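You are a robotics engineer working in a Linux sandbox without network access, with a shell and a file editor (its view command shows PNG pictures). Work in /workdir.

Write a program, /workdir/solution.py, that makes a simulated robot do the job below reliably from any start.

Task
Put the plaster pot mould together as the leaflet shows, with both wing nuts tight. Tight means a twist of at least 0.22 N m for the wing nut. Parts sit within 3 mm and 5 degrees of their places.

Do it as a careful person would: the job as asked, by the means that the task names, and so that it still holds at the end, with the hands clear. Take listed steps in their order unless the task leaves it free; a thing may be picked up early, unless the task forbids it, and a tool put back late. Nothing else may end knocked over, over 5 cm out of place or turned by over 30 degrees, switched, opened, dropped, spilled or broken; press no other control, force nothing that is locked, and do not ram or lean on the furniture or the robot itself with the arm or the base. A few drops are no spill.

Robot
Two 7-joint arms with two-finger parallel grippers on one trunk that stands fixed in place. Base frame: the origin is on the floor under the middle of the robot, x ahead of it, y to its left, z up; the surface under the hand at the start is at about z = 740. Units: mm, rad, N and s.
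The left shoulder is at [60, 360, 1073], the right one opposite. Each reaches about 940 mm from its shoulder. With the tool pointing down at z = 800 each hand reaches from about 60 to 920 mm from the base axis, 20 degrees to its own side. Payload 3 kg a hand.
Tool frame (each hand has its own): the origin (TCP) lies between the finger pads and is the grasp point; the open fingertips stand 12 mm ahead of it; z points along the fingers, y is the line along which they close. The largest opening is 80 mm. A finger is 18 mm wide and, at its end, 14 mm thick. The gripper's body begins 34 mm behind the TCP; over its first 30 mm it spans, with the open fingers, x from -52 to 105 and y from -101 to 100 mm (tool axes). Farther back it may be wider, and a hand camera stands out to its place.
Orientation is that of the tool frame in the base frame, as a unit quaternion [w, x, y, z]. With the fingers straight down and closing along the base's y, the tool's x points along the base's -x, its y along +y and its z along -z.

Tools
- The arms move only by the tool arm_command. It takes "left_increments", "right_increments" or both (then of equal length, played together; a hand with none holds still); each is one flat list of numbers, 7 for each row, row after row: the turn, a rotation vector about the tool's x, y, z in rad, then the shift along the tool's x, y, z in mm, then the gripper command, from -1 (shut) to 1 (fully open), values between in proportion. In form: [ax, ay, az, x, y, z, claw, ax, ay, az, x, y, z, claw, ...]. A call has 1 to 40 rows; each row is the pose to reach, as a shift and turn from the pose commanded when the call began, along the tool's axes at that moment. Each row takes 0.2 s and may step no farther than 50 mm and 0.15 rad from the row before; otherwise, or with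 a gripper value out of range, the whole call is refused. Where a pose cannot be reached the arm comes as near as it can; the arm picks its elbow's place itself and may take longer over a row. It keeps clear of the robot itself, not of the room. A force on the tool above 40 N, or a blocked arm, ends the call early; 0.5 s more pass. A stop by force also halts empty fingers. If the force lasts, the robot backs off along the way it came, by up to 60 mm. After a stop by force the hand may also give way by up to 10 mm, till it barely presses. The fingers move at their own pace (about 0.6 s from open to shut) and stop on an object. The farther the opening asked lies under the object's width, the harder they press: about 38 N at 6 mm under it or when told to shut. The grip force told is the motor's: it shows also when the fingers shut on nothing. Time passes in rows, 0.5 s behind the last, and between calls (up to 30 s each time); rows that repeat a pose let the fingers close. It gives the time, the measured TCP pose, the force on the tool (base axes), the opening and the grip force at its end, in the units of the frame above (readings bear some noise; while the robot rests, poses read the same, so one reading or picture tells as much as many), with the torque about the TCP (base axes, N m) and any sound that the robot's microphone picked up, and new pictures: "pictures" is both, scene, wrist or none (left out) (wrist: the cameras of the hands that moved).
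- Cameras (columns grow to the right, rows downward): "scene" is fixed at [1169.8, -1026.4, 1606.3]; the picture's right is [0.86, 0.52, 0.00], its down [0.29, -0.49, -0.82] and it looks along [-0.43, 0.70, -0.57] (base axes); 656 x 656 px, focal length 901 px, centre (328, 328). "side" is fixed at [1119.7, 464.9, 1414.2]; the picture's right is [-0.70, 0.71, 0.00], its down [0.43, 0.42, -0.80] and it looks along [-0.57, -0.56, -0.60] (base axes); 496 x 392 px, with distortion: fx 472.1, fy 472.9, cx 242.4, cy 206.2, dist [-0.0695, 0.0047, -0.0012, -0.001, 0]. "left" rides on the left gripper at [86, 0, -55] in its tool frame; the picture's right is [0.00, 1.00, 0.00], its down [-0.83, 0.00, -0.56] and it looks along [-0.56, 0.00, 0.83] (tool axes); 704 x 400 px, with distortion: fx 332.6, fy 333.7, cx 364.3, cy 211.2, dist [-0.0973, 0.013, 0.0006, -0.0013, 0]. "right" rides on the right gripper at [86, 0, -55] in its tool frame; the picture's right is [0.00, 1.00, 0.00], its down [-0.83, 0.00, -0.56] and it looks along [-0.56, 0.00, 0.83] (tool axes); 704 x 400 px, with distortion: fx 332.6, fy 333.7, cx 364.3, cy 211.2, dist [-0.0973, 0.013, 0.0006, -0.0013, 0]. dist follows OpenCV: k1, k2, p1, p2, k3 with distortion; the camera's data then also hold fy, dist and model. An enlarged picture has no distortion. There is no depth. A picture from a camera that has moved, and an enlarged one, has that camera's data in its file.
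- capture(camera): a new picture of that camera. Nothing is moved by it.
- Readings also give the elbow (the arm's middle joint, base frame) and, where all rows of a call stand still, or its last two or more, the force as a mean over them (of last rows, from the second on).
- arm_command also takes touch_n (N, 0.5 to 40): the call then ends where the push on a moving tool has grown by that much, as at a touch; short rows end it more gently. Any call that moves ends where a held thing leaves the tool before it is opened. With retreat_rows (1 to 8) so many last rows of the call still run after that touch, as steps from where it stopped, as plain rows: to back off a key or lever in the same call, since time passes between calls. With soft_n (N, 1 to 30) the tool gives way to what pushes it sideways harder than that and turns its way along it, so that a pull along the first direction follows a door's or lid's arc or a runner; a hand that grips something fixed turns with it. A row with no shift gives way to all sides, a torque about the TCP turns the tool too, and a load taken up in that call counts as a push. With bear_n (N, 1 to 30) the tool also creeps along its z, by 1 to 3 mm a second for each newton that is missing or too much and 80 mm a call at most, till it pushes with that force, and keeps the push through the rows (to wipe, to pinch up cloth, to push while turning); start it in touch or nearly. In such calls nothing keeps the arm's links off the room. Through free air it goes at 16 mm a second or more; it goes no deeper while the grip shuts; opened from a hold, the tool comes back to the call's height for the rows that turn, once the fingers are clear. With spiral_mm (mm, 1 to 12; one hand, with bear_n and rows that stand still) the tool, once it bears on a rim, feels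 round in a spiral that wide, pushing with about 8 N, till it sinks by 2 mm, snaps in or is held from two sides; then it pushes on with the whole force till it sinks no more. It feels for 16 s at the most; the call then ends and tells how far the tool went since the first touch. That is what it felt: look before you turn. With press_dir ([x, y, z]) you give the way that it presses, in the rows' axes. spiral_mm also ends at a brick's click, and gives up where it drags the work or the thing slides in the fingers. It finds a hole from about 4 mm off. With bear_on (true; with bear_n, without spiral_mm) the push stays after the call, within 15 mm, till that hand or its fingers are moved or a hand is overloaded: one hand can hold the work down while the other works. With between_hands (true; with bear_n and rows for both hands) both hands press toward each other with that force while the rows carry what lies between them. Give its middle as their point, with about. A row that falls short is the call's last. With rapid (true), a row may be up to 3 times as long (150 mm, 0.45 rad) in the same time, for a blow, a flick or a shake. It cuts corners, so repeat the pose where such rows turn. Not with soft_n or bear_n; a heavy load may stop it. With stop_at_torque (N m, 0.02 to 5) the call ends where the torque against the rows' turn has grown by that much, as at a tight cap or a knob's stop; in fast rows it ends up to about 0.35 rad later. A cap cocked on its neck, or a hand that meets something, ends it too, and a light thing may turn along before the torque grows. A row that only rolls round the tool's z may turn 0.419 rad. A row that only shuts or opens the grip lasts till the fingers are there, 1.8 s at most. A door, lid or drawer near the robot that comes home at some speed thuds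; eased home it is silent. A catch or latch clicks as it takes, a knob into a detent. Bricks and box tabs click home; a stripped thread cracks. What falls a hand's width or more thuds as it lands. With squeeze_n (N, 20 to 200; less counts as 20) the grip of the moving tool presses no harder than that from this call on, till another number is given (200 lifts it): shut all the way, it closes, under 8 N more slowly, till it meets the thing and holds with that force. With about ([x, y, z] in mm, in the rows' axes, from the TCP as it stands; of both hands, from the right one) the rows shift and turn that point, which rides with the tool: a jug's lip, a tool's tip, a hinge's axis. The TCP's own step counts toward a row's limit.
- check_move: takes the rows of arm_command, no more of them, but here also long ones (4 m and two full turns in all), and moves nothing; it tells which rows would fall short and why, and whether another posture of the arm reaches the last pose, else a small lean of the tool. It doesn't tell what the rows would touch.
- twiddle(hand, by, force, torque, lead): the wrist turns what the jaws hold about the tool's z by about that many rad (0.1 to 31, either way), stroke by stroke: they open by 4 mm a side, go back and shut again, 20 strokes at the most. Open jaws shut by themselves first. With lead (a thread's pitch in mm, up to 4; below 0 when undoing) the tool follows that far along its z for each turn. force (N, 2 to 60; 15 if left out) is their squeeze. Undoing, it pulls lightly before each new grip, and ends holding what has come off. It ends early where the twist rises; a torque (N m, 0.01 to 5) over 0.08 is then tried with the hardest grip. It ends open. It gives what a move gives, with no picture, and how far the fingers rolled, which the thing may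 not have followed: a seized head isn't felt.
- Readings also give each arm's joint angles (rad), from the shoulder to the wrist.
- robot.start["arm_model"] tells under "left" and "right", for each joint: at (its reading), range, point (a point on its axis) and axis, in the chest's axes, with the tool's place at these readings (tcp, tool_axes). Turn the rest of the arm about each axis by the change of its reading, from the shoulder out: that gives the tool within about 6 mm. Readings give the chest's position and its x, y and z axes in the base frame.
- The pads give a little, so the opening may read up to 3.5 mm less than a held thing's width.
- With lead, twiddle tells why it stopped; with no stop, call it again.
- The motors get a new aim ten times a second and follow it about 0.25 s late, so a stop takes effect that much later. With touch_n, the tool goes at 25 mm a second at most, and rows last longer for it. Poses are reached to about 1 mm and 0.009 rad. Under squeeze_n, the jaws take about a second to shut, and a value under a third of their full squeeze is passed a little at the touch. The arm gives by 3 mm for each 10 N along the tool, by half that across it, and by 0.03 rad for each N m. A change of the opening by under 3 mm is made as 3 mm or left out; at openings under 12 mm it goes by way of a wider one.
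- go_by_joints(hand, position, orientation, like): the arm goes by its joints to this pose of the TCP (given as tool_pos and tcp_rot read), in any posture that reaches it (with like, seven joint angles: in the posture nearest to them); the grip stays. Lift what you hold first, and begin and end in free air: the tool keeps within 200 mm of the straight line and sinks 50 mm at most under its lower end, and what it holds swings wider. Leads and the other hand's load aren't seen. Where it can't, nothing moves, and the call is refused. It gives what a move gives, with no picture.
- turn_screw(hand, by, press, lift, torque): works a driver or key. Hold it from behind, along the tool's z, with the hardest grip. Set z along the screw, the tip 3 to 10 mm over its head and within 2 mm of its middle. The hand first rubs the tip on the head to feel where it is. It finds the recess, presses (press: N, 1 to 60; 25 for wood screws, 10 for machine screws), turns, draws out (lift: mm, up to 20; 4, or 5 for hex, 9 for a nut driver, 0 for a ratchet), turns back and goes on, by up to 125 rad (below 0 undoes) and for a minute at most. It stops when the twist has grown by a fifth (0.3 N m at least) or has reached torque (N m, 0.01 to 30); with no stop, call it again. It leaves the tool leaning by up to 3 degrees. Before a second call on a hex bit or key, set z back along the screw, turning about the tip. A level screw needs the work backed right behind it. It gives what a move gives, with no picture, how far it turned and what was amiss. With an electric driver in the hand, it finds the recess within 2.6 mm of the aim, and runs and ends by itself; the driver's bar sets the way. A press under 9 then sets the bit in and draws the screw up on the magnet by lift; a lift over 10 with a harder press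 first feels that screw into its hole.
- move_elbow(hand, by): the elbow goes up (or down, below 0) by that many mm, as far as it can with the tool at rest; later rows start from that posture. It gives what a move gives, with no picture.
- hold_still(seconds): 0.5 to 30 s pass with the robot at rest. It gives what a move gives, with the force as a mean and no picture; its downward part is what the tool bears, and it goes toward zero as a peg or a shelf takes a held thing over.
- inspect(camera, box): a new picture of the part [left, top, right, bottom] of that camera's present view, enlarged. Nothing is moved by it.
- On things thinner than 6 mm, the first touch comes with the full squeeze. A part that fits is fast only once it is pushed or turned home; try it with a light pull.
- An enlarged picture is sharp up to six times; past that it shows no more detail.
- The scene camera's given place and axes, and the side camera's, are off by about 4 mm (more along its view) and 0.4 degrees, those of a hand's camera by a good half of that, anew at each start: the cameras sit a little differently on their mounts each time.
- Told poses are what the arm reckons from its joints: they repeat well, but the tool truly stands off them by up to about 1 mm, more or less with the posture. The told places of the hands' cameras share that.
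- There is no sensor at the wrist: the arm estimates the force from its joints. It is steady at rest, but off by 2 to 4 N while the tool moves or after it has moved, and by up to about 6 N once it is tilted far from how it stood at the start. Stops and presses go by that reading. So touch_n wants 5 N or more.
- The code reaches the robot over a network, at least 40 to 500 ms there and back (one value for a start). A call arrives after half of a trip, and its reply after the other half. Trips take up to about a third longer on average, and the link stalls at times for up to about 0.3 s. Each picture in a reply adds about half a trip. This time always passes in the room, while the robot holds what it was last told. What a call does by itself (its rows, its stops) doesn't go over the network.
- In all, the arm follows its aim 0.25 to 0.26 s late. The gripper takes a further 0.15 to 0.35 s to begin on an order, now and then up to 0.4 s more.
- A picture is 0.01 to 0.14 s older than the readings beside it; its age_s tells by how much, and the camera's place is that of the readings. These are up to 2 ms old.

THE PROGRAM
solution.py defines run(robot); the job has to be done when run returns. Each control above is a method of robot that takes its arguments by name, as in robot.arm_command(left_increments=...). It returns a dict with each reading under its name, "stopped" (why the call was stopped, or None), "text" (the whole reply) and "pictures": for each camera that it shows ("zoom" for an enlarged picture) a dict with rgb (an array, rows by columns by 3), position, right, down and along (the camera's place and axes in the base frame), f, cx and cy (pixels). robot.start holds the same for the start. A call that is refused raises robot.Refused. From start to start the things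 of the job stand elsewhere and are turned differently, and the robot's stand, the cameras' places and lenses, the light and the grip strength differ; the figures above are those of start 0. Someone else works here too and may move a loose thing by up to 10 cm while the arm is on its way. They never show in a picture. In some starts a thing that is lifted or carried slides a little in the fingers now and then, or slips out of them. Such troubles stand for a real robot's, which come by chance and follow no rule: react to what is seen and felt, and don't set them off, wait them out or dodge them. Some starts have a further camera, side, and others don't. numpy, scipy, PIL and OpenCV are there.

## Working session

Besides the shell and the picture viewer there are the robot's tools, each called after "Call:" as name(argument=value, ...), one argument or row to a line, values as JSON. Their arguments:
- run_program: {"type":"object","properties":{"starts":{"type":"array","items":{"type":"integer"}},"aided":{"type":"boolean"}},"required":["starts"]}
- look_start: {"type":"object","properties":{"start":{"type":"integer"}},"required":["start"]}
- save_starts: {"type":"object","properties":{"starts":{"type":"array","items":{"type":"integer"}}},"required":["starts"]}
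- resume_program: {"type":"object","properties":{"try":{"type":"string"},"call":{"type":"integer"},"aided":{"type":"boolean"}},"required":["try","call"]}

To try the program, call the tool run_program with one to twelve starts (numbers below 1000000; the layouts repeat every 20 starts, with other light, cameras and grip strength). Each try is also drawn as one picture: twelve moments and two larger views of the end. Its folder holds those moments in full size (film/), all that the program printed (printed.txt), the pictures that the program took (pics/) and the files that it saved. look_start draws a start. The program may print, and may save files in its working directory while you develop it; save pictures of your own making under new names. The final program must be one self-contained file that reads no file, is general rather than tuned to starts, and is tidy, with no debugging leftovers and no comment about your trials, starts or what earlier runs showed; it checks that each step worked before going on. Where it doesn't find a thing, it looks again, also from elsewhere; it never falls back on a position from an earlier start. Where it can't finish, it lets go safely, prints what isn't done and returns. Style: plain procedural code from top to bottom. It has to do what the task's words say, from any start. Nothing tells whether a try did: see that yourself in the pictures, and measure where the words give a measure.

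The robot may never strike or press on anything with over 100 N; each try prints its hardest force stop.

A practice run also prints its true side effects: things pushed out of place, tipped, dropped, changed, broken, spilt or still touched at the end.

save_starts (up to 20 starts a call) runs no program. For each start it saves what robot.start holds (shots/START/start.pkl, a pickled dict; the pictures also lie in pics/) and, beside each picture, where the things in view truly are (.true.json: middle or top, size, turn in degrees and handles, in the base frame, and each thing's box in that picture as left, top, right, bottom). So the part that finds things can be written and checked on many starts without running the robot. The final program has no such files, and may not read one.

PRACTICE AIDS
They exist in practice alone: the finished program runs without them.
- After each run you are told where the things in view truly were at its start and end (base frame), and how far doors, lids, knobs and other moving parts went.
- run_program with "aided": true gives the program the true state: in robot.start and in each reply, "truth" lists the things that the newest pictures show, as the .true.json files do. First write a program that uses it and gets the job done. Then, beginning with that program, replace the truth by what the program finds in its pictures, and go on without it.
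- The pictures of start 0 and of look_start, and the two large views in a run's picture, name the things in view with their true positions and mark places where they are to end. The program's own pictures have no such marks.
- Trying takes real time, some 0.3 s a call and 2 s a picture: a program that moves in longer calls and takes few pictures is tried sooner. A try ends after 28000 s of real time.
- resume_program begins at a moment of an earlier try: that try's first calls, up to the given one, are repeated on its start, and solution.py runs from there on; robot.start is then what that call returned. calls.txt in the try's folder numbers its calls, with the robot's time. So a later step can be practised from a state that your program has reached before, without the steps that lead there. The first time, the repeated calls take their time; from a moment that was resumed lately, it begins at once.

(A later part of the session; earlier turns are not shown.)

```bash
cd /workdir && cat src/50_moves.py src/55_survey.py src/58_handling.py
```

```text
# ---------------------------------------------------------------- moving and looking

PARKED = {hand: shift([470, HANDED[hand] * 500, 1090]) @ DOWN for hand in HANDS}
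SEEN = 0.3
LOOSE, STANDING = (5, 5, 3, 0.15, 0.15, 0.15), (8, 8, 0.7, 0.003, 0.003, 0.1)


def make_way(hand):
    """Parks the other hand, if that is the one at work."""
    if cell["busy"] not in (hand, None):
        travel(cell["busy"], PARKED[cell["busy"]], 80)
        cell["busy"] = None


def raise_elbow(hand):
    """Brings the elbow back up if the arm has let it swing out."""
    drop = postures_for(hand, tool_pose(hand)[None])["elbow"][0, 2] - cell["readings"][hand + "_elbow"][2]
    if drop > 20:
        note("elbow", hand=hand, drop=drop, q=np.array(cell["readings"][hand + "_joint angles"]))
        call("move_elbow", hand=hand, by=float(drop))
        cell["aim"][hand] = tool_pose(hand)
        note("raised", hand=hand, q=np.array(cell["readings"][hand + "_joint angles"]), s=cell["readings"]["stopped"])


def travel(hand, goal, opening=None):
    """Takes a hand and its load to a pose, over everything on the table; the fingers open only once they are clear."""
    make_way(hand)
    cell["busy"] = hand
    raise_elbow(hand)
    before = cell["opening"][hand]
    opening = before if opening is None else opening
    load = carry(cell["grasp"], MODELS[cell["load"]["kind"]]["skin"]) if cell["load"] else None
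    rise, onward = route(hand, aim_of(hand), goal, max(opening, opening_of(hand)), load, height_maps(cell["load"]))
    stopped = play(hand, rise + onward, [before] * len(rise) + [opening] * len(onward))
    if stopped:
        cell["headroom"] = min(cell["headroom"] + 12, 40)
    if stopped or np.linalg.norm(tool_pose(hand)[:3, 3] - goal[:3, 3]) > 8:
        note("travel", hand=hand, goal=goal[:3, 3], stopped=stopped, q=np.array(cell["readings"][hand + "_joint angles"]))
        raise Setback(f"the {hand} hand didn't get where it was sent")
    raise_elbow(hand)


def viewpoints(point, distance, without=None, pitches=(-0.1, 0.2, 0.5)):
    """The hand best placed to look at a point, and two poses from which its camera sees it from different sides."""
    maps, all_maps = height_maps(without), height_maps()
    turns = np.array([turn(Z * yaw) @ DOWN @ turn(Y * pitch) for yaw in np.arange(12) * np.pi / 6 for pitch in pitches])
    pairs = []
    for hand in HANDS:
        cameras = turns @ cell["mount"][hand]
        sights = cameras[:, :3, 2]
        tools = turns.copy()
        tools[:, :3, 3] = point - cameras[:, :3, 3] - sights * distance
        lifts = lifts_for(hand, tools, 80, None, all_maps)
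        tools[:, 2, 3] += lifts
        rays = point - sights[:, None] * np.linspace(30, distance, 60)[:, None]
        costs = effort_of(hand, tools) + lifts / 8 + 6 * (gaps_under(rays, maps, (4,))[0] < 0) + (hand != cell["busy"])
        apart = np.arccos(np.clip(sights @ sights.T, -1, 1))
        rolls = rolls_for(hand, tools)
        both = costs[:, None] + costs + 12 * (0.75 - apart).clip(0) + 0.5 * np.abs(rolls[:, None] - rolls)
        first, second = np.unravel_index(both.argmin(), both.shape)
        pairs.append((both.min(), hand, [tools[first], tools[second]]))
    cost, hand, tools = min(pairs, key=lambda pair: pair[0])
    return hand, tools if np.isfinite(cost) else []


def middle_of(thing):
    return carry(thing["pose"], MODELS[thing["kind"]]["centre"])


def outline_of(thing):
    return carry(thing["pose"], MODELS[thing["kind"]]["corners"])


def neighbours_of(thing, things=None):
    """The models and poses of the things that may hide parts of this one."""
    return [(MODELS[other["kind"]], shift(-3 * Z * ("board" in other["kind"])) @ other["pose"])
            for other in (cell["things"] if things is None else things)
            if other is not thing and np.linalg.norm(middle_of(other) - middle_of(thing))
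            < MODELS[other["kind"]]["radius"] + MODELS[thing["kind"]]["radius"] + 50]


def views_of(thing):
    """Two close views of a thing from different sides."""
    hand, tools = viewpoints(middle_of(thing), 150 + 1.3 * MODELS[thing["kind"]]["radius"], thing)
    views = []
    for tool in tools:
        travel(hand, tool, 80)
        views.append(take_view(hand, outline_of(thing), margin=14))
    return [view for view in views if view]


def put_at(thing, pose):
    """Notes a thing's pose; if it belongs to the mould, the rest of the mould goes with it."""
    thing["pose"] = pose
    if "place" in thing:
        for member in cell["things"]:
            if "place" in member:
                member["pose"] = pose @ inverse(thing["place"]) @ member["place"]


def refit(thing, views, reach, spread, guesses=()):
    """Fits a thing to the views, from where it is thought to be and from the guesses. Tells whether they show it."""
    views = [view for view in views if view]
    fits = [fit(MODELS[thing["kind"]], pose, views, reach, neighbours_of(thing), spread)
            for pose in (thing["pose"], *guesses)]
    pose, quality = max(fits, key=lambda result: result[1] + 0.03 * (result is fits[0]))
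    before = thing["pose"]
    if quality > SEEN:
        put_at(thing, pose)
    note("refit", thing, views, q=quality, by=pose[:3, 3] - before[:3, 3], all=np.array([f[1] for f in fits]))
    return quality > SEEN


def refit_mould(views, reach=3.5, moves=()):
    """Fits the base and what sits on it to the views, also as if it had made these moves. Tells whether they show it."""
    base, views = cell["base"], [view for view in views if view]
    members = [thing for thing in cell["things"] if "place" in thing and thing["kind"] not in ("pin", "nut")]
    stage = tuple(thing["place"].tobytes() for thing in members)
    if stage not in cell["moulds"]:
        cell["moulds"][stage] = joined([(MODELS[thing["kind"]], thing["place"]) for thing in members])
    others = neighbours_of(base, [thing for thing in cell["things"] if not any(thing is member for member in members)])
    level = shift([*base["pose"][:2, 3], TABLE]) @ turn(Z * yaw_of(base["pose"]))
    fits = [fit(cell["moulds"][stage], move @ level, views, reach, others, (1.5, 1.5, 0.7, 0.003, 0.003, 0.012))
            for move in (np.eye(4), *moves)]
    pose, quality = max(fits, key=lambda result: result[1] + 0.03 * (result is fits[0]))
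    note("mould", dict(base, pose=pose, model=cell["moulds"][stage], others=others), views, q=quality, by=pose[:3, 3] - base["pose"][:3, 3])
    if quality > SEEN:
        put_at(base, pose)
    return quality > SEEN


# ---------------------------------------------------------------- finding things

SURVEY_ROWS = ((490, 0.44), (660, 0.35), (720, -0.05))
TILE = box((-0.72, 0.72), (-0.57, 0.24), (1,)) * 400
CREDIBLE, CLEARLY = 0.7, {"pin": 0.42, "nut": 0.45}


def survey_poses(hand, sideways):
    """Tool poses high above the hand's half of the table, in the order of a round trip."""
    return [shift([x, HANDED[hand] * y, 1060]) @ DOWN @ turn(Y * pitch)
            for y, rows in zip(sideways, (SURVEY_ROWS, SURVEY_ROWS[::-1])) for x, pitch in rows]


def tiles_from(hand, sideways):
    """Wide views of strips of the table that lie so far to the hand's side."""
    views = []
    for tool in survey_poses(hand, sideways):
        travel(hand, tool, 80)
        views.append(take_view(hand, carry(tool_pose(hand) @ cell["mount"][hand], TILE), margin=0))
    return views


def survey():
    """Calibrates the hand cameras and maps everything on the table."""
    views = []
    for hand in HANDS:
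        for tool in survey_poses(hand, (420, 140))[1:]:
            travel(hand, tool, 80)
            if calibrate_camera(hand):
                break
        tiles = tiles_from(hand, (420, 140))
        cell["tint"][hand] = table_tint(tiles)
        views += tiles
    cell["clutter"][:] = TABLE
    for kinds in (("rail board", "block board", "base", "plate", "leaflet", "foot", "side", "side"),
                  ("pin", "pin", "nut", "nut")):
        for kind in kinds:
            merit, pose = search(kind, views, cell["things"], tries=8 if kind in PLACES else 4)[0]
            if kind not in PLACES:
                pose[2, 3] = TABLE
            if kind in PLACES or kind == "base" or merit > CREDIBLE:
                cell["things"].append({"kind": kind, "pose": pose})
            note("survey", cell["things"][-1], merit=merit)
        map_clutter(views)
    cell["base"] = things_of("base")[0]
    cell["base"]["place"] = np.eye(4)


def things_of(kind):
    return [thing for thing in cell["things"] if thing["kind"] == kind]


def apart_from(thing):
    """The things that neither are this one nor go with it."""
    return [other for other in cell["things"] if other is not thing and not ("place" in thing and "place" in other)]


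def jostled(model, poses, views, others):
    """The best fit from many turns of these poses, for a part that rests in none of the usual ways."""
    chance = np.random.default_rng(0)
    fits = [(pose, support(model, pose, views, others)) for pose in poses]
    for angle in (0.5, 0.5, 0.4, 0.4, 0.3, 0.3, 0.2, 0.2):
        fits = sorted(fits, key=lambda result: -result[1])[:4]
        if fits[0][1] > 0.5:
            break
        fits += [fit(model, turn_about(carry(pose, model["centre"]), chance.normal(0, angle, 3)) @ pose, views, 4, others,
                     (5, 5, 5, 0.3, 0.3, 0.3)) for pose, _ in fits for _ in range(8)]
    return max(fits, key=lambda result: result[1])[0]


def borne_out(thing, pose, views):
    """Whether each of the views by itself clearly shows a thing in about this pose."""
    shown = min(fit(MODELS[thing["kind"]], pose, [view], 1.5, neighbours_of(thing), (1, 1, 1, 0.02, 0.02, 0.02))[1] for view in views)
    note("close", dict(thing, pose=pose), views, shown=shown)
    return shown > CLEARLY.get(thing["kind"], 0.55)


def look_closely(thing):
    """Measures a thing's pose from two sides. Tells whether it is there."""
    kind, model, views = thing["kind"], MODELS[thing["kind"]], views_of(thing)
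    if len(views) < 2:
        return False
    if kind == "base":
        pose = max((fit(model, shift([x, y, 0]) @ thing["pose"], views, 8, neighbours_of(thing), STANDING)
                    for x in (0, -9, 9) for y in (0, -9, 9)), key=lambda result: result[1])[0]
        if not borne_out(thing, pose, views):
            return False
    else:
        poses = [pose for _, pose in search(kind, views, apart_from(thing), middle_of(thing)[:2], (16, 16), tries=6)]
        pose = poses[0]
        if not borne_out(thing, pose, views):
            pose = jostled(model, poses, views, neighbours_of(thing))
            if not borne_out(thing, pose, views):
                return False
        gap = gaps_under(carry(pose, model["skin"]), {0: heights_of(apart_from(thing))}, (0,))[0]
        pose = shift(-Z * gap * (abs(gap) < 2.5)) @ pose
    put_at(thing, pose)
    return True


def lookouts(thing):
    """Sets of wide views, first of the strip where a thing last was, then twice of the whole table."""
    y = np.clip(middle_of(thing)[1], -450, 450)
    yield tiles_from(HANDS[int(y < 0)], (abs(y),)), (660, y), (380, 200)
    for sideways in ((420, 140), (290, 20)):
        yield [view for hand in HANDS for view in tiles_from(hand, sideways)], (660, 0), (380, 620)


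def locate(thing):
    """Measures where a thing is; if it isn't where it was, looks for it from elsewhere."""
    before = thing["pose"]
    if look_closely(thing):
        return
    for views, around, within in lookouts(thing):
        tried = []
        for merit, pose in search(thing["kind"], views, apart_from(thing), around, within):
            note("candidate", dict(thing, pose=pose), merit=merit)
            if merit > 0.8 * CREDIBLE and len(tried) < 3 and all(np.linalg.norm(pose[:3, 3] - place) > 25 for place in tried):
                tried.append(pose[:3, 3])
                put_at(thing, min(spins_of(pose, SPINS[thing["kind"]]), key=lambda spin: angle_between(spin, before)))
                if look_closely(thing):
                    return
    raise Unfinished(f"the {thing['kind']} is nowhere to be seen")


# ---------------------------------------------------------------- taking and placing

# How each kind comes to its place: two offsets from it at which the hand looks, and one from which it feels its way.
APPROACHES = {"foot": [(0, 0, 100), (0, 0, 14), (0, 0, 10)], "pin": [(0, 0, 85), (0, 0, 18), (0, 0, 14)],
              "side": [(0, 4, 75), (0, 4, 14), (0, 0.7, 7)], "plate": [(0, 60, 45), (0, 0, 30), (0, 0, 23)],
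              "nut": [(0, 0, 35), (0, 0, 7), (0, 0, 3.5)]}


def way_out(tool):
    """The direction nearest to straight up in which the fingers slide off what is between them."""
    return unit(Z - tool[:3, 1] * tool[2, 1])


def widest_opening(hand, tool, width, thing):
    """The opening, as generous as the things around allow, with which to come down on a part."""
    maps = height_maps(without=thing)
    slacks = [slack for slack in (10, 7, 4.5) if width + 2 * slack <= 80]
    crowding = [crowding_of(hand, tool[None], np.array([width]), maps, slack)[0] for slack in slacks]
    return width + 2 * slacks[int(np.argmin(crowding)) if np.isfinite(crowding[-1]) else -1]


def draw_off(hand, opening):
    """Opens the fingers so far and draws them off what they held."""
    cell["load"] = None
    set_opening(hand, opening)
    glide(hand, shift(way_out(aim_of(hand)) * 30) @ aim_of(hand), step=8, rest=0)


def let_go(hand):
    draw_off(hand, widest_opening(hand, tool_pose(hand), cell["move"]["width"], cell["load"]))


def take(part, move):
    """Grips a part as the move says and lifts it."""
    hand, width = move["hand"], move["width"]
    part["pose"] = min(likenesses(part["kind"], part["pose"]), key=lambda pose: angle_between(pose, move["start"]))
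    tool = move["start"] @ move["grip"]
    grip, opening = inverse(part["pose"]) @ tool, widest_opening(hand, tool, width, part)
    travel(hand, shift(way_out(tool) * 45) @ tool, opening)
    view = take_view(hand, outline_of(part), margin=8)
    height = part["pose"][2, 3]
    if view and not refit(part, [view], 3, (1, 1, 0.3, 0.005, 0.005, 0.02)):
        raise Setback(f"the {part['kind']} is no longer where it was")
    tool = shift(Z * (height - part["pose"][2, 3])) @ part["pose"] @ grip
    settle_at(hand, shift(way_out(tool) * 30) @ tool)
    # The tip of a lying nut's wing rests on the ground, so the fingertips have to go right down to that.
    deeper = 3.5 * (width == WING_SPAN)
    short = press_to(hand, shift(-Z * deeper) @ tool, step=4) - deeper
    if short < 2.5:
        set_opening(hand, 0)
    note("gripped", hand=hand, short=short, width=width)
    if short >= 2.5 or abs(opening_of(hand) - width + 1.5) > 3.5:
        draw_off(hand, opening)
        raise Setback(f"the fingers missed the {part['kind']}")
    cell.update(load=part, move=move, grasp=inverse(tool_pose(hand)) @ part["pose"])
    glide(hand, shift(Z * 20) @ aim_of(hand), step=7, rest=0)


def drag_clear(part, hand, tool, width, way):
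    """Drags a part over the table, between the fingers if it has a width, else under their tips."""
    opening = width and widest_opening(hand, tool, width, part)
    travel(hand, shift(Z * 35) @ tool, opening)
    press_to(hand, tool if width else shift(-Z * 20) @ tool, step=4)
    start = aim_of(hand)
    if width:
        play(hand, [start] * 20, np.linspace(opening, 0, 20))
        glide(hand, shift(way + 2 * Z) @ start, step=5, touch_n=12)
    else:
        play(hand, straight(shift(-Z * 2.5) @ start, shift(way - Z * 2.5) @ start, 4) + [shift(way + Z) @ start])
    note("dragged", hand=hand, width=width, way=way, by=(tool_pose(hand) - start)[:3, 3])
    part["pose"] = shift((tool_pose(hand) - start)[:3, 3] * [1, 1, 0]) @ part["pose"]
    draw_off(hand, opening)


def tool_for(pose):
    """Where the tool must be for the held part to have this pose."""
    return pose @ inverse(cell["grasp"])


def measure_load(hand, view):
    """Sees how the part lies in the hand, where it may have turned or slid. Tells whether the view shows it."""
    part, tool = cell["load"], tool_pose(hand)
    guesses = [tool @ shift(Z * slide) @ turn(Y * pivot) @ inverse(cell["move"]["grip"])
               for slide in (0, 5, 10) for pivot in (-0.25, 0, 0.25)]
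    if part["kind"] == "nut":
        guesses += [part["pose"] @ turn(Z * k * 0.45) for k in BOTH]
    shown = refit(part, [view], 4, (2, 2, 2, 0.05, 0.05, 0.05), guesses)
    cell["grasp"] = inverse(tool) @ part["pose"]
    return shown


def set_down(hand, pose):
    """Stands the held part on the table in this pose."""
    travel(hand, tool_for(shift(Z * 25) @ pose))
    if measure_load(hand, take_view(hand, outline_of(cell["load"]), margin=12)):
        settle_at(hand, tool_for(shift(Z * 8) @ pose))
    short = press_to(hand, tool_for(shift(-Z * 3) @ pose), force=6, step=2)
    note("down", cell["load"], hand=hand, short=short)
    let_go(hand)


def bring_over(hand, place, first=False):
    """Brings the held part over its place, high up at first and then close, and sees part and mould in one picture."""
    part = cell["load"]
    offset = APPROACHES[part["kind"]][0 if first else 1]
    (travel if first else settle_at)(hand, tool_for(cell["base"]["pose"] @ place @ shift(offset)))
    around = carry(cell["base"]["pose"] @ place, box((-25, 25), (-25, 25), (-8, 0)))
    view = take_view(hand, np.vstack([outline_of(part), around]), margin=10)
    if not measure_load(hand, view) and first:
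        raise Setback(f"the {part['kind']} isn't to be seen in the fingers")
    if not refit_mould([view], 4 if first else 2) and first:
        raise Setback("the mould is no longer where it was")


def lower_into(hand, place):
    """Lowers the held part into its place till it touches. Gives how far above its place it then is."""
    part, pose = cell["load"], cell["base"]["pose"] @ place
    settle_at(hand, tool_for(pose @ shift(APPROACHES[part["kind"]][2])))
    press_to(hand, tool_for(shift(-Z * 1.5) @ pose), step=2.5)
    note("touch", hand=hand, off=part["pose"][:3, 3] - pose[:3, 3])
    return part["pose"][2, 3] - pose[2, 3]


def seat(hand, place):
    """Puts the held part into its place on the base, feeling for the way in if it catches."""
    part = cell["load"]
    bring_over(hand, place, first=True)
    for attempt in range(3):
        bring_over(hand, place)
        high = lower_into(hand, place)
        if attempt and high > 1.7:
            before = tool_pose(hand)
            play(hand, [aim_of(hand)] * 2, bear_n=8, spiral_mm=3, press_dir=[float(n) for n in -before[2, :3]])
            high -= before[2, 3] - tool_pose(hand)[2, 3]
            note("spiral", hand=hand, high=high)
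        if high < 1.7:
            return
        glide(hand, shift(Z * max(APPROACHES[part["kind"]][1][2] - high, 3)) @ aim_of(hand), step=5)
    raise Setback(f"the {part['kind']} doesn't go into its place")


def misplacement(part, place):
    """How far a part is from a place on the base, as a share of what is still right."""
    there = cell["base"]["pose"] @ place
    apart = np.linalg.norm(middle_of(part) - carry(there, MODELS[part["kind"]]["centre"]))
    turned = lean_of(part["pose"]) if part["kind"] == "pin" else angle_between(part["pose"], there)
    return max(apart / 2.2, turned / 0.07)


def sits_right(part, place):
    """Looks whether a part that was let go sits in its place; if so, it belongs to the mould from now on."""
    views = views_of(part)
    shown = refit(part, views, 3, (2, 2, 2, 0.03, 0.03, 0.03))
    refit_mould(views)
    note("sits", part, off=(inverse(cell["base"]["pose"] @ place) @ part["pose"])[:3, 3], share=misplacement(part, place))
    if shown and misplacement(part, place) < 1:
        part.update(place=place, pose=cell["base"]["pose"] @ place)
    return "place" in part
```

```bash
cd /workdir && cat src/60_nuts.py src/90_main.py
```

```text
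# ---------------------------------------------------------------- the wing nuts

PITCH, THREAD_START, NUT_GRIP = 1.25, 7.5, 14.8

# The twist to tighten to, in N m; it is well over the 0.22 asked for, because the arm only estimates it.
FIRM = 0.32

# A nut is spun by its wings with the fingers loosely round its boss, so that the arm can't drag the mould. It is
# tightened with them shut on its boss, since loose fingers snap back under load. For each of these grips: how far
# from square the hand takes it, and how far from square the fingers meet the wings; the opening asked, and expected.
SPINNING = {"lead": 0.25, "bearing": 0.77, "asked": 24.0, "width": 24.0}
CLAMPING = {"lead": 0.5, "bearing": 0.5, "asked": 0.0, "width": 17.0}
WINGS_FREE = 56.0

# The openings by which a nut is let go; opened at once, the pads would flick it off the stud.
EASING = (15.5, 19.0, SPINNING["asked"])


def height_of(nut):
    """How high a nut on its stud is above the plate."""
    return nut["place"][2, 3] - NUT_LEVEL


def note_on_stud(nut, pose):
    """Takes a nut's height and turn from a pose, and the rest from its stud."""
    seen = inverse(cell["base"]["pose"]) @ pose
    nut["place"] = shift([np.sign(seen[0, 3]) * STUD_X, 0, seen[2, 3]]) @ turn(Z * yaw_of(seen))
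    nut["pose"] = cell["base"]["pose"] @ nut["place"]


def found_on_stud(nut, views):
    """Fits a nut on its stud to views, if need be at any height and turn. Tells whether they show it there."""
    views, stud = [view for view in views if view], shift(-Z * height_of(nut)) @ nut["pose"]
    expected = [nut["pose"] @ turn(Z * lag) for lag in (0, -0.25, 0.25)]
    anyhow = [stud @ shift(Z * height) @ turn(Z * k * np.pi / 12) for height in (1, 4, 7, 10) for k in range(12)]
    fits = []
    for guesses in (expected, anyhow):
        fits += [fit(MODELS["nut"], guess, views, 2.5, spread=(0.3, 0.3, 2, 0.01, 0.01, 0.15)) for guess in guesses]
        pose, quality = max(fits, key=lambda result: result[1])
        if quality > 0.5:
            break
    note("nut", dict(nut, pose=pose), views, q=quality, n=len(fits), high=pose[2, 3] - stud[2, 3],
         off=pose[:2, 3] - nut["pose"][:2, 3], lag=wrapped(yaw_of(pose) - yaw_of(nut["pose"]), np.pi))
    if quality < 0.4 or np.linalg.norm(pose[:2, 3] - stud[:2, 3]) > 2.5:
        return False
    note_on_stud(nut, pose)
    return True


def see_nut(hand, nut):
    """Measures the height and the turn of a nut on its stud, and where the mould now stands."""
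    view = take_view(hand, carry(nut["pose"], box((-36, 36), (-36, 36), (-8, 22))))
    if not refit_mould([view], moves=[turn_about(nut["pose"][:3, 3], -Z * spin) for spin in (0.05, 0.1, 0.17, 0.25)]):
        raise Setback("the mould is no longer where it was")
    if not found_on_stud(nut, [view]):
        raise Setback("a wing nut isn't to be seen on its stud")
    # The mould follows the fingers, so they keep to one axis rather than to each new sighting.
    if "axis" not in nut or np.linalg.norm(nut["axis"] - nut["pose"][:2, 3]) > 2.5:
        nut["axis"] = nut["pose"][:2, 3].copy()


def room_to_turn(hand, tools, way=1):
    """About how far the wrist can turn a nut on (way 1) or back (way -1) from each of these tool poses."""
    return way * HANDED[hand] * rolls_for(hand, tools) + 2.5


def stroke_start(hand, nut, grip, way=1):
    """The tool pose across a nut's boss, a little short of its wings, from which the wrist has room for half a turn."""
    level = nut["pose"][2, 3] + NUT_GRIP - min(height_of(nut), 0)
    tools = [shift([*nut.get("axis", nut["pose"][:2, 3]), level]) @ turn(Z * yaw) @ DOWN
             for yaw in yaw_of(nut["pose"]) - way * grip["lead"] + np.array([0, np.pi])]
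    return tools[np.abs(room_to_turn(hand, tools, way) - 3.8).argmin()]


def regrip(hand, nut, grip, way=1):
    """Opens the fingers clear of a nut's wings, turns back round it and takes this grip on its boss."""
    start = stroke_start(hand, nut, grip, way)
    back = np.subtract(*room_to_turn(hand, [aim_of(hand), start]))
    poses = [aim_of(hand)] * 2 + [*straight(aim_of(hand), start @ turn(-Z * back)), *rolled(start @ turn(-Z * back), back), start]
    stopped = play(hand, poses + [start] * 2, [WINGS_FREE] * len(poses) + [grip["asked"]] * 2)
    if stopped or abs(opening_of(hand) - grip["width"]) > 4:
        note("regrip", hand=hand)
        raise Setback("the fingers missed the wing nut")


def turn_nut(hand, nut, grip, angle, step, sink=0.0, **options):
    """Turns a nut that is in this grip on, or back, by so much at most, pressing on it with an aim that is lower by sink.

    Gives the reason for a stop, if there was one.
    """
    way, start = np.sign(angle), yaw_of(tool_pose(hand) @ DOWN)
    slack = max(grip["bearing"] + way * wrapped(start - yaw_of(nut["pose"]), np.pi), 0)
    roll = min(abs(angle) + slack, room_to_turn(hand, [tool_pose(hand)], way)[0])
    *poses, last = rolled(aim_of(hand), way * roll, step)
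    stopped = play(hand, [shift(-Z * sink) @ pose for pose in poses] + [last], **options)
    turned = way * max(roll / 2 + wrapped(way * (start - yaw_of(tool_pose(hand) @ DOWN)) - roll / 2) - slack, 0)
    note_on_stud(nut, shift(-Z * PITCH * turned / (2 * np.pi)) @ nut["pose"] @ turn(-Z * turned))
    note("stroke", hand=hand, turned=turned, high=height_of(nut), s=stopped and stopped[-40:], e=tool_pose(hand)[:2, 3] - nut["axis"])
    return stopped


def twist_let_go(hand):
    """Opens the fingers and gives the twist that they bore; while the arm rests, the error of its estimate stays the same."""
    loaded = cell["readings"][hand + "_wrist_torque"][2]
    set_opening(hand, WINGS_FREE)
    return loaded - cell["readings"][hand + "_wrist_torque"][2]


def start_thread(hand, place):
    """Lets the held nut slide onto the tip of a stud between loose fingers, and gives it its first turn."""
    nut, spins = cell["load"], spins_of(place, 24)
    place = spins[np.abs(room_to_turn(hand, [tool_for(cell["base"]["pose"] @ spin) for spin in spins]) - 4.7).argmin()]
    bring_over(hand, place, first=True)
    for _ in range(3):
        bring_over(hand, place)
        if np.linalg.norm((nut["pose"] - cell["base"]["pose"] @ place)[:2, 3]) < 0.8:
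            break
    settle_at(hand, tool_for(cell["base"]["pose"] @ place @ shift(APPROACHES["nut"][2])))
    note("drop", nut, hand=hand, off=(nut["pose"] - cell["base"]["pose"] @ place)[:3, 3])
    cell["load"], nut["hand"] = None, hand
    for opening in EASING:
        set_opening(hand, opening)
    note_on_stud(nut, cell["base"]["pose"] @ place)
    nut["axis"] = nut["pose"][:2, 3].copy()
    turn_nut(hand, nut, SPINNING, 1.0, 0.12)
    turn_nut(hand, nut, SPINNING, 3.0, 0.25)


def run_down(nut, leave=0.6):
    """Turns a nut down its stud till it is so high above the plate, and sees that it follows."""
    hand, stalls = nut["hand"], 0
    see_nut(hand, nut)
    while height_of(nut) > leave + 0.15:
        before = height_of(nut)
        for _ in range(1 if before > 6 else 3):
            left = (height_of(nut) - leave) / PITCH * 2 * np.pi
            if left > 0.5:
                regrip(hand, nut, SPINNING)
                if turn_nut(hand, nut, SPINNING, min(left, np.pi), 0.4):
                    raise Setback("a wing nut jams on its stud")
        expected = height_of(nut)
        see_nut(hand, nut)
        stalls = stalls + 1 if height_of(nut) - expected > max(0.45, 0.6 * (before - expected)) else 0
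        if stalls > 2:
            raise Setback("a wing nut doesn't run down its stud")


def reach_nut(nut, grip):
    """Brings the open fingers down round a nut on its stud."""
    hand = nut["hand"]
    nut.pop("axis", None)
    travel(hand, shift(Z * 28) @ stroke_start(hand, nut, grip), WINGS_FREE)
    see_nut(hand, nut)
    settle_at(hand, shift(Z * 22) @ stroke_start(hand, nut, grip))
    if press_to(hand, stroke_start(hand, nut, grip), step=5) > 2.5:
        raise Setback("the fingers don't get round the wing nut")
    del nut["axis"]


def tighten(nut, undo=0.0):
    """Turns a nut on till it resists firmly, and back again by undo. Gives how far it turned on."""
    hand, turned, near = nut["hand"], 0.0, True
    reach_nut(nut, CLAMPING)
    try:
        see_nut(hand, nut)
        for _ in range(30):
            regrip(hand, nut, CLAMPING)
            before, heading = yaw_of(nut["place"]), yaw_of(cell["base"]["pose"])
            angle, limit = (0.2, 2.5 * FIRM) if near else (0.8, 0.8 * FIRM)
            stopped = turn_nut(hand, nut, CLAMPING, angle, 0.04, stop_at_torque=limit)
            twist = twist_let_go(hand)
            see_nut(hand, nut)
            gained, spun = wrapped(before - yaw_of(nut["place"]), np.pi), wrapped(heading - yaw_of(cell["base"]["pose"]))
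            turned, near = turned + gained, stopped or twist > FIRM / 3 or gained < angle - 0.07
            note("tighten", hand=hand, stop=bool(stopped), twist=twist, turned=turned, spun=spun)
            if twist > FIRM or spun > 0.05:
                break
        else:
            raise Setback("a wing nut doesn't get tight")
        if undo:
            regrip(hand, nut, CLAMPING, -1)
            turn_nut(hand, nut, CLAMPING, -undo, 0.1)
            see_nut(hand, nut)
        return turned
    finally:
        draw_off(hand, WINGS_FREE)


def unscrew(nut):
    """Turns a nut back till it is off its thread; while it is tight, the hand holds the mould down with it."""
    hand = nut["hand"]
    reach_nut(nut, CLAMPING)
    try:
        see_nut(hand, nut)
        regrip(hand, nut, CLAMPING, -1)
        turn_nut(hand, nut, CLAMPING, -2.0, 0.05, sink=4)
        spare = 3
        for _ in range(20):
            see_nut(hand, nut)
            spare -= height_of(nut) > THREAD_START - 1.1
            if spare < 0:
                return
            regrip(hand, nut, SPINNING, -1)
            if turn_nut(hand, nut, SPINNING, -np.pi, 0.4):
                break
        raise Setback("a wing nut doesn't come up its stud")
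    finally:
        draw_off(hand, WINGS_FREE)


# ---------------------------------------------------------------- the job

NUT_REACH, MOST_SLIDE = 775.0, 42


def slide_base(distance):
    """Slides the base along its own length by a bare stud, by this distance or as far as there is room."""
    base, ahead, rim = cell["base"], np.sign(distance), MODELS["base"]["skin"]
    way, rim = ahead * base["pose"][:3, 0], carry(base["pose"], rim[rim[:, 0] * ahead >= 0])
    around = {7: cv2.dilate(heights_of(apart_from(base)), np.ones((15, 15)))}
    pull = max(pull for pull in range(0, int(abs(distance)) + 1, 3) if not pull or gaps_under(rim + pull * way, around, (7,))[0] > -1)
    if pull < 9:
        return
    end = -ahead if any("place" in nut and nut["place"][0, 3] * ahead > 0 for nut in things_of("nut")) else ahead
    stud = carry(base["pose"], [end * STUD_X, 0, STUD_TOP + (7 if "place" in things_of("plate")[0] else -14)])
    tools = np.array([shift(stud) @ turn(Z * (yaw_of(base["pose"]) + k * QUARTER)) @ DOWN for k in range(4)])
    maps = height_maps(without=base)
    costs = np.array([effort_of(hand, tools) + crowding_of(hand, tools, np.full(4, 8), maps, 12)
                      + crowding_of(hand, shift(pull * way) @ tools, np.full(4, 8), maps, 12) for hand in HANDS])
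    if np.isinf(costs).all():
        return
    side, best = np.unravel_index(costs.argmin(), costs.shape)
    hand, tool = HANDS[side], tools[best]
    travel(hand, shift(Z * 45) @ tool, 32)
    if press_to(hand, tool, step=5) < 2.5:
        set_opening(hand, 0)
        note("stud", hand=hand, pull=pull)
        if opening_of(hand) > 3:
            start = tool_pose(hand)
            glide(hand, shift(pull * way) @ start, step=4, touch_n=25)
            put_at(base, tool_pose(hand) @ inverse(start) @ base["pose"])
    draw_off(hand, 32)
    locate(base)


def draw_base_near():
    """Slides the base toward the robot, if its far stud is at the end of both arms' reach."""
    pose = cell["base"]["pose"]
    near = -np.sign(pose[0, 0])
    reaches = {pull: min(np.linalg.norm((carry(pose, X * near * (pull - STUD_X)) - shoulder)[:2]) for shoulder in SHOULDERS.values())
               for pull in range(0, MOST_SLIDE + 1, 3)}
    slide_base(near * min(reaches, key=lambda pull: max(reaches[pull], NUT_REACH)))


def make_room(part):
    """Gets a part that offers no grip where it lies into the open, or else the mould away from it."""
    drag, seen = plan_drag(part), carry(inverse(cell["base"]["pose"]), middle_of(part))
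    if drag:
        drag_clear(part, *drag)
    elif 0 < distance_to(MODELS["base"], seen[None] * [1, 1, 0] + 10 * Z)[0] < 50:
        slide_base(-np.sign(seen[0]) * MOST_SLIDE)
    else:
        raise Setback(f"there is no way to get at the {part['kind']}")


def free_goals(kind):
    """The places on the base that still lack a part of this kind, in each turn in which it may sit there."""
    taken = [carry(part["place"], MODELS[kind]["centre"])[:2] for part in things_of(kind) if "place" in part]
    free = [place for place in PLACES[kind]
            if all(np.linalg.norm(carry(place, MODELS[kind]["centre"])[:2] - spot) > 10 for spot in taken)]
    if kind == "nut":
        return [like for place in free for like in spins_of(shift(Z * THREAD_START) @ place, 24)]
    return [like for place in free for like in likenesses(kind, place)]


def recover():
    """After a setback: puts a part that is still held back where it came from, and measures the mould anew."""
    hand = cell["busy"]
    if cell["load"]:
        glide(hand, shift(Z * 15) @ aim_of(hand), step=3, touch_n=15)
        set_down(hand, cell["move"]["start"])
    locate(cell["base"])


def persist(step, *arguments):
    """Does a step, again and again with a recovery after each setback, till it tells that it is done."""
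    troubled = False
    for _ in range(10):
        try:
            checkpoint(step, arguments)
            if troubled:
                recover()
                troubled = False
            if step(*arguments):
                return
        except (Setback, cell["robot"].Refused) as setback:
            print(f"Trying again: {setback}.")
            troubled = True
    raise Unfinished("it went wrong too often")


def advance(part):
    """Moves a part once, to its place or on toward it. Tells whether it now is in its place."""
    locate(part)
    places = free_goals(part["kind"])
    there = min(places, key=lambda place: misplacement(part, place))
    if part["kind"] != "nut" and misplacement(part, there) < 1.5 and sits_right(part, there):
        return True
    move = plan_move(part, [cell["base"]["pose"] @ place for place in places])
    if not move:
        make_room(part)
        return False
    note("plan " + xdesc(move))
    hand, place = move["hand"], inverse(cell["base"]["pose"]) @ move["end"]
    part.setdefault("home", move["start"])
    take(part, move)
    if not move["final"]:
        set_down(hand, move["end"])
        return False
    if part["kind"] == "nut":
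        start_thread(hand, place)
        return True
    seat(hand, place)
    let_go(hand)
    return sits_right(part, place)


def on_base(part):
    return (np.abs(carry(inverse(cell["base"]["pose"]), middle_of(part))[:2]) < MODELS["base"]["high"][:2]).all()


def put_aside(part):
    """Moves a part once, off the mould to a free place on the table. Tells whether it was off already."""
    if part["kind"] == "nut" and "place" in part and found_on_stud(part, views_of(part)):
        unscrew(part)
        del part["place"]
    else:
        part.pop("place", None)
        locate(part)
    if not on_base(part):
        return True
    goals = [standing(part["kind"], 0 * X, place, yaw)
             for place in free_places(part, height_maps(part)) for yaw in np.arange(12) * np.pi / 6]
    move = plan_move(part, goals or [part["home"]])
    if not move:
        make_room(part)
        return False
    note("aside " + xdesc(move))
    take(part, move)
    set_down(move["hand"], move["end"])
    return False


def check_mould():
    """Looks from above whether the pins and the topmost parts are still in place; if not, they count as loose again."""
    base = cell["base"]
    seated = [part for kind in PLACES for part in things_of(kind) if "place" in part and kind != "nut"]
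    doubtful = [part for part in seated if part["kind"] in ("pin", seated[-1]["kind"])]
    for distance in (200, 240):
        hand, tools = viewpoints(carry(base["pose"], Z * 60), distance, pitches=(0.55,))
        for tool in tools:
            travel(hand, tool, 80)
            refit_mould([take_view(hand, outline_of(base))])
            doubtful = [part for part in doubtful if not borne_out(part, part["pose"], [take_view(hand, outline_of(part), 14)])]
            if not doubtful:
                return True
        locate(base)
    for part in doubtful:
        print(f"A {part['kind']} has left its place.")
        del part["place"]
    return True


def screw_on(nut):
    """Puts a nut on a stud and runs it down to just above the plate. Tells whether it is there."""
    if "place" in nut and not found_on_stud(nut, views_of(nut)):
        del nut["place"]
    if "place" in nut:
        reach_nut(nut, SPINNING)
    elif not advance(nut):
        return False
    try:
        run_down(nut)
    finally:
        draw_off(nut["hand"], WINGS_FREE)
    return True


def tighten_both():
    """Tightens the nuts in turn till one turns no further. Each levers the plate against the other, so one is eased at first."""
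    first, second = things_of("nut")
    tighten(second, undo=1.4)
    tighten(first)
    return any(tighten(nut) < 0.3 for nut in [second, first] * 3)


def assemble():
    """Does the leaflet's steps in order and checks each; the later parts come off again if one leaves its place."""
    order = list(PLACES)
    for _ in range(20):
        lacking = [kind for kind in order for part in things_of(kind) if "place" not in part]
        if lacking:
            cell["tight"] = False
            for kind in order[:order.index(lacking[0]):-1]:
                for part in filter(on_base, things_of(kind)):
                    persist(put_aside, part)
            for part in things_of(lacking[0]):
                if "place" not in part:
                    persist(screw_on if part["kind"] == "nut" else advance, part)
        elif not cell["tight"]:
            persist(tighten_both)
            cell["tight"] = True
        else:
            return
        persist(check_mould)
    raise Unfinished("the parts don't stay in their places")


def retire():
    """Lets go of whatever is held where it can't fall, and takes the hand away."""
    hand = cell["busy"]
    for step in (lambda: cell["load"] and set_down(hand, cell["move"]["start"]),
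                 lambda: cell["load"] and let_go(hand),
                 lambda: hand and travel(hand, PARKED[hand], 80)):
        try:
            step()
        except (Setback, cell["robot"].Refused) as setback:
            print(f"While clearing the hands: {setback}.")


def run(robot):
    cell.update(robot=robot, readings=dict(robot.start), opening={hand: 80 for hand in HANDS}, busy="right", load=None,
                things=[], grips={}, moulds={}, tint={}, clutter=np.full(MAP_SIZE, 1015, np.float32), headroom=16,
                tight=False)
    cell.update(mount={hand: told_mount(hand) for hand in HANDS}, aim={hand: tool_pose(hand) for hand in HANDS})
    try:
        survey()
        locate(cell["base"])
        draw_base_near()
        assemble()
    except (Unfinished, Setback, robot.Refused) as trouble:
        print(f"Stopped, because {trouble}.")
    retire()
    left = [f"putting on a {kind}" for kind in PLACES for _ in PLACES[kind][sum("place" in part for part in things_of(kind)):]]
    left += ["tightening the wing nuts"] * (not cell["tight"])
    print(f"Not done: {', '.join(left)}." if left else "The mould is put together and both wing nuts are tight.")
```

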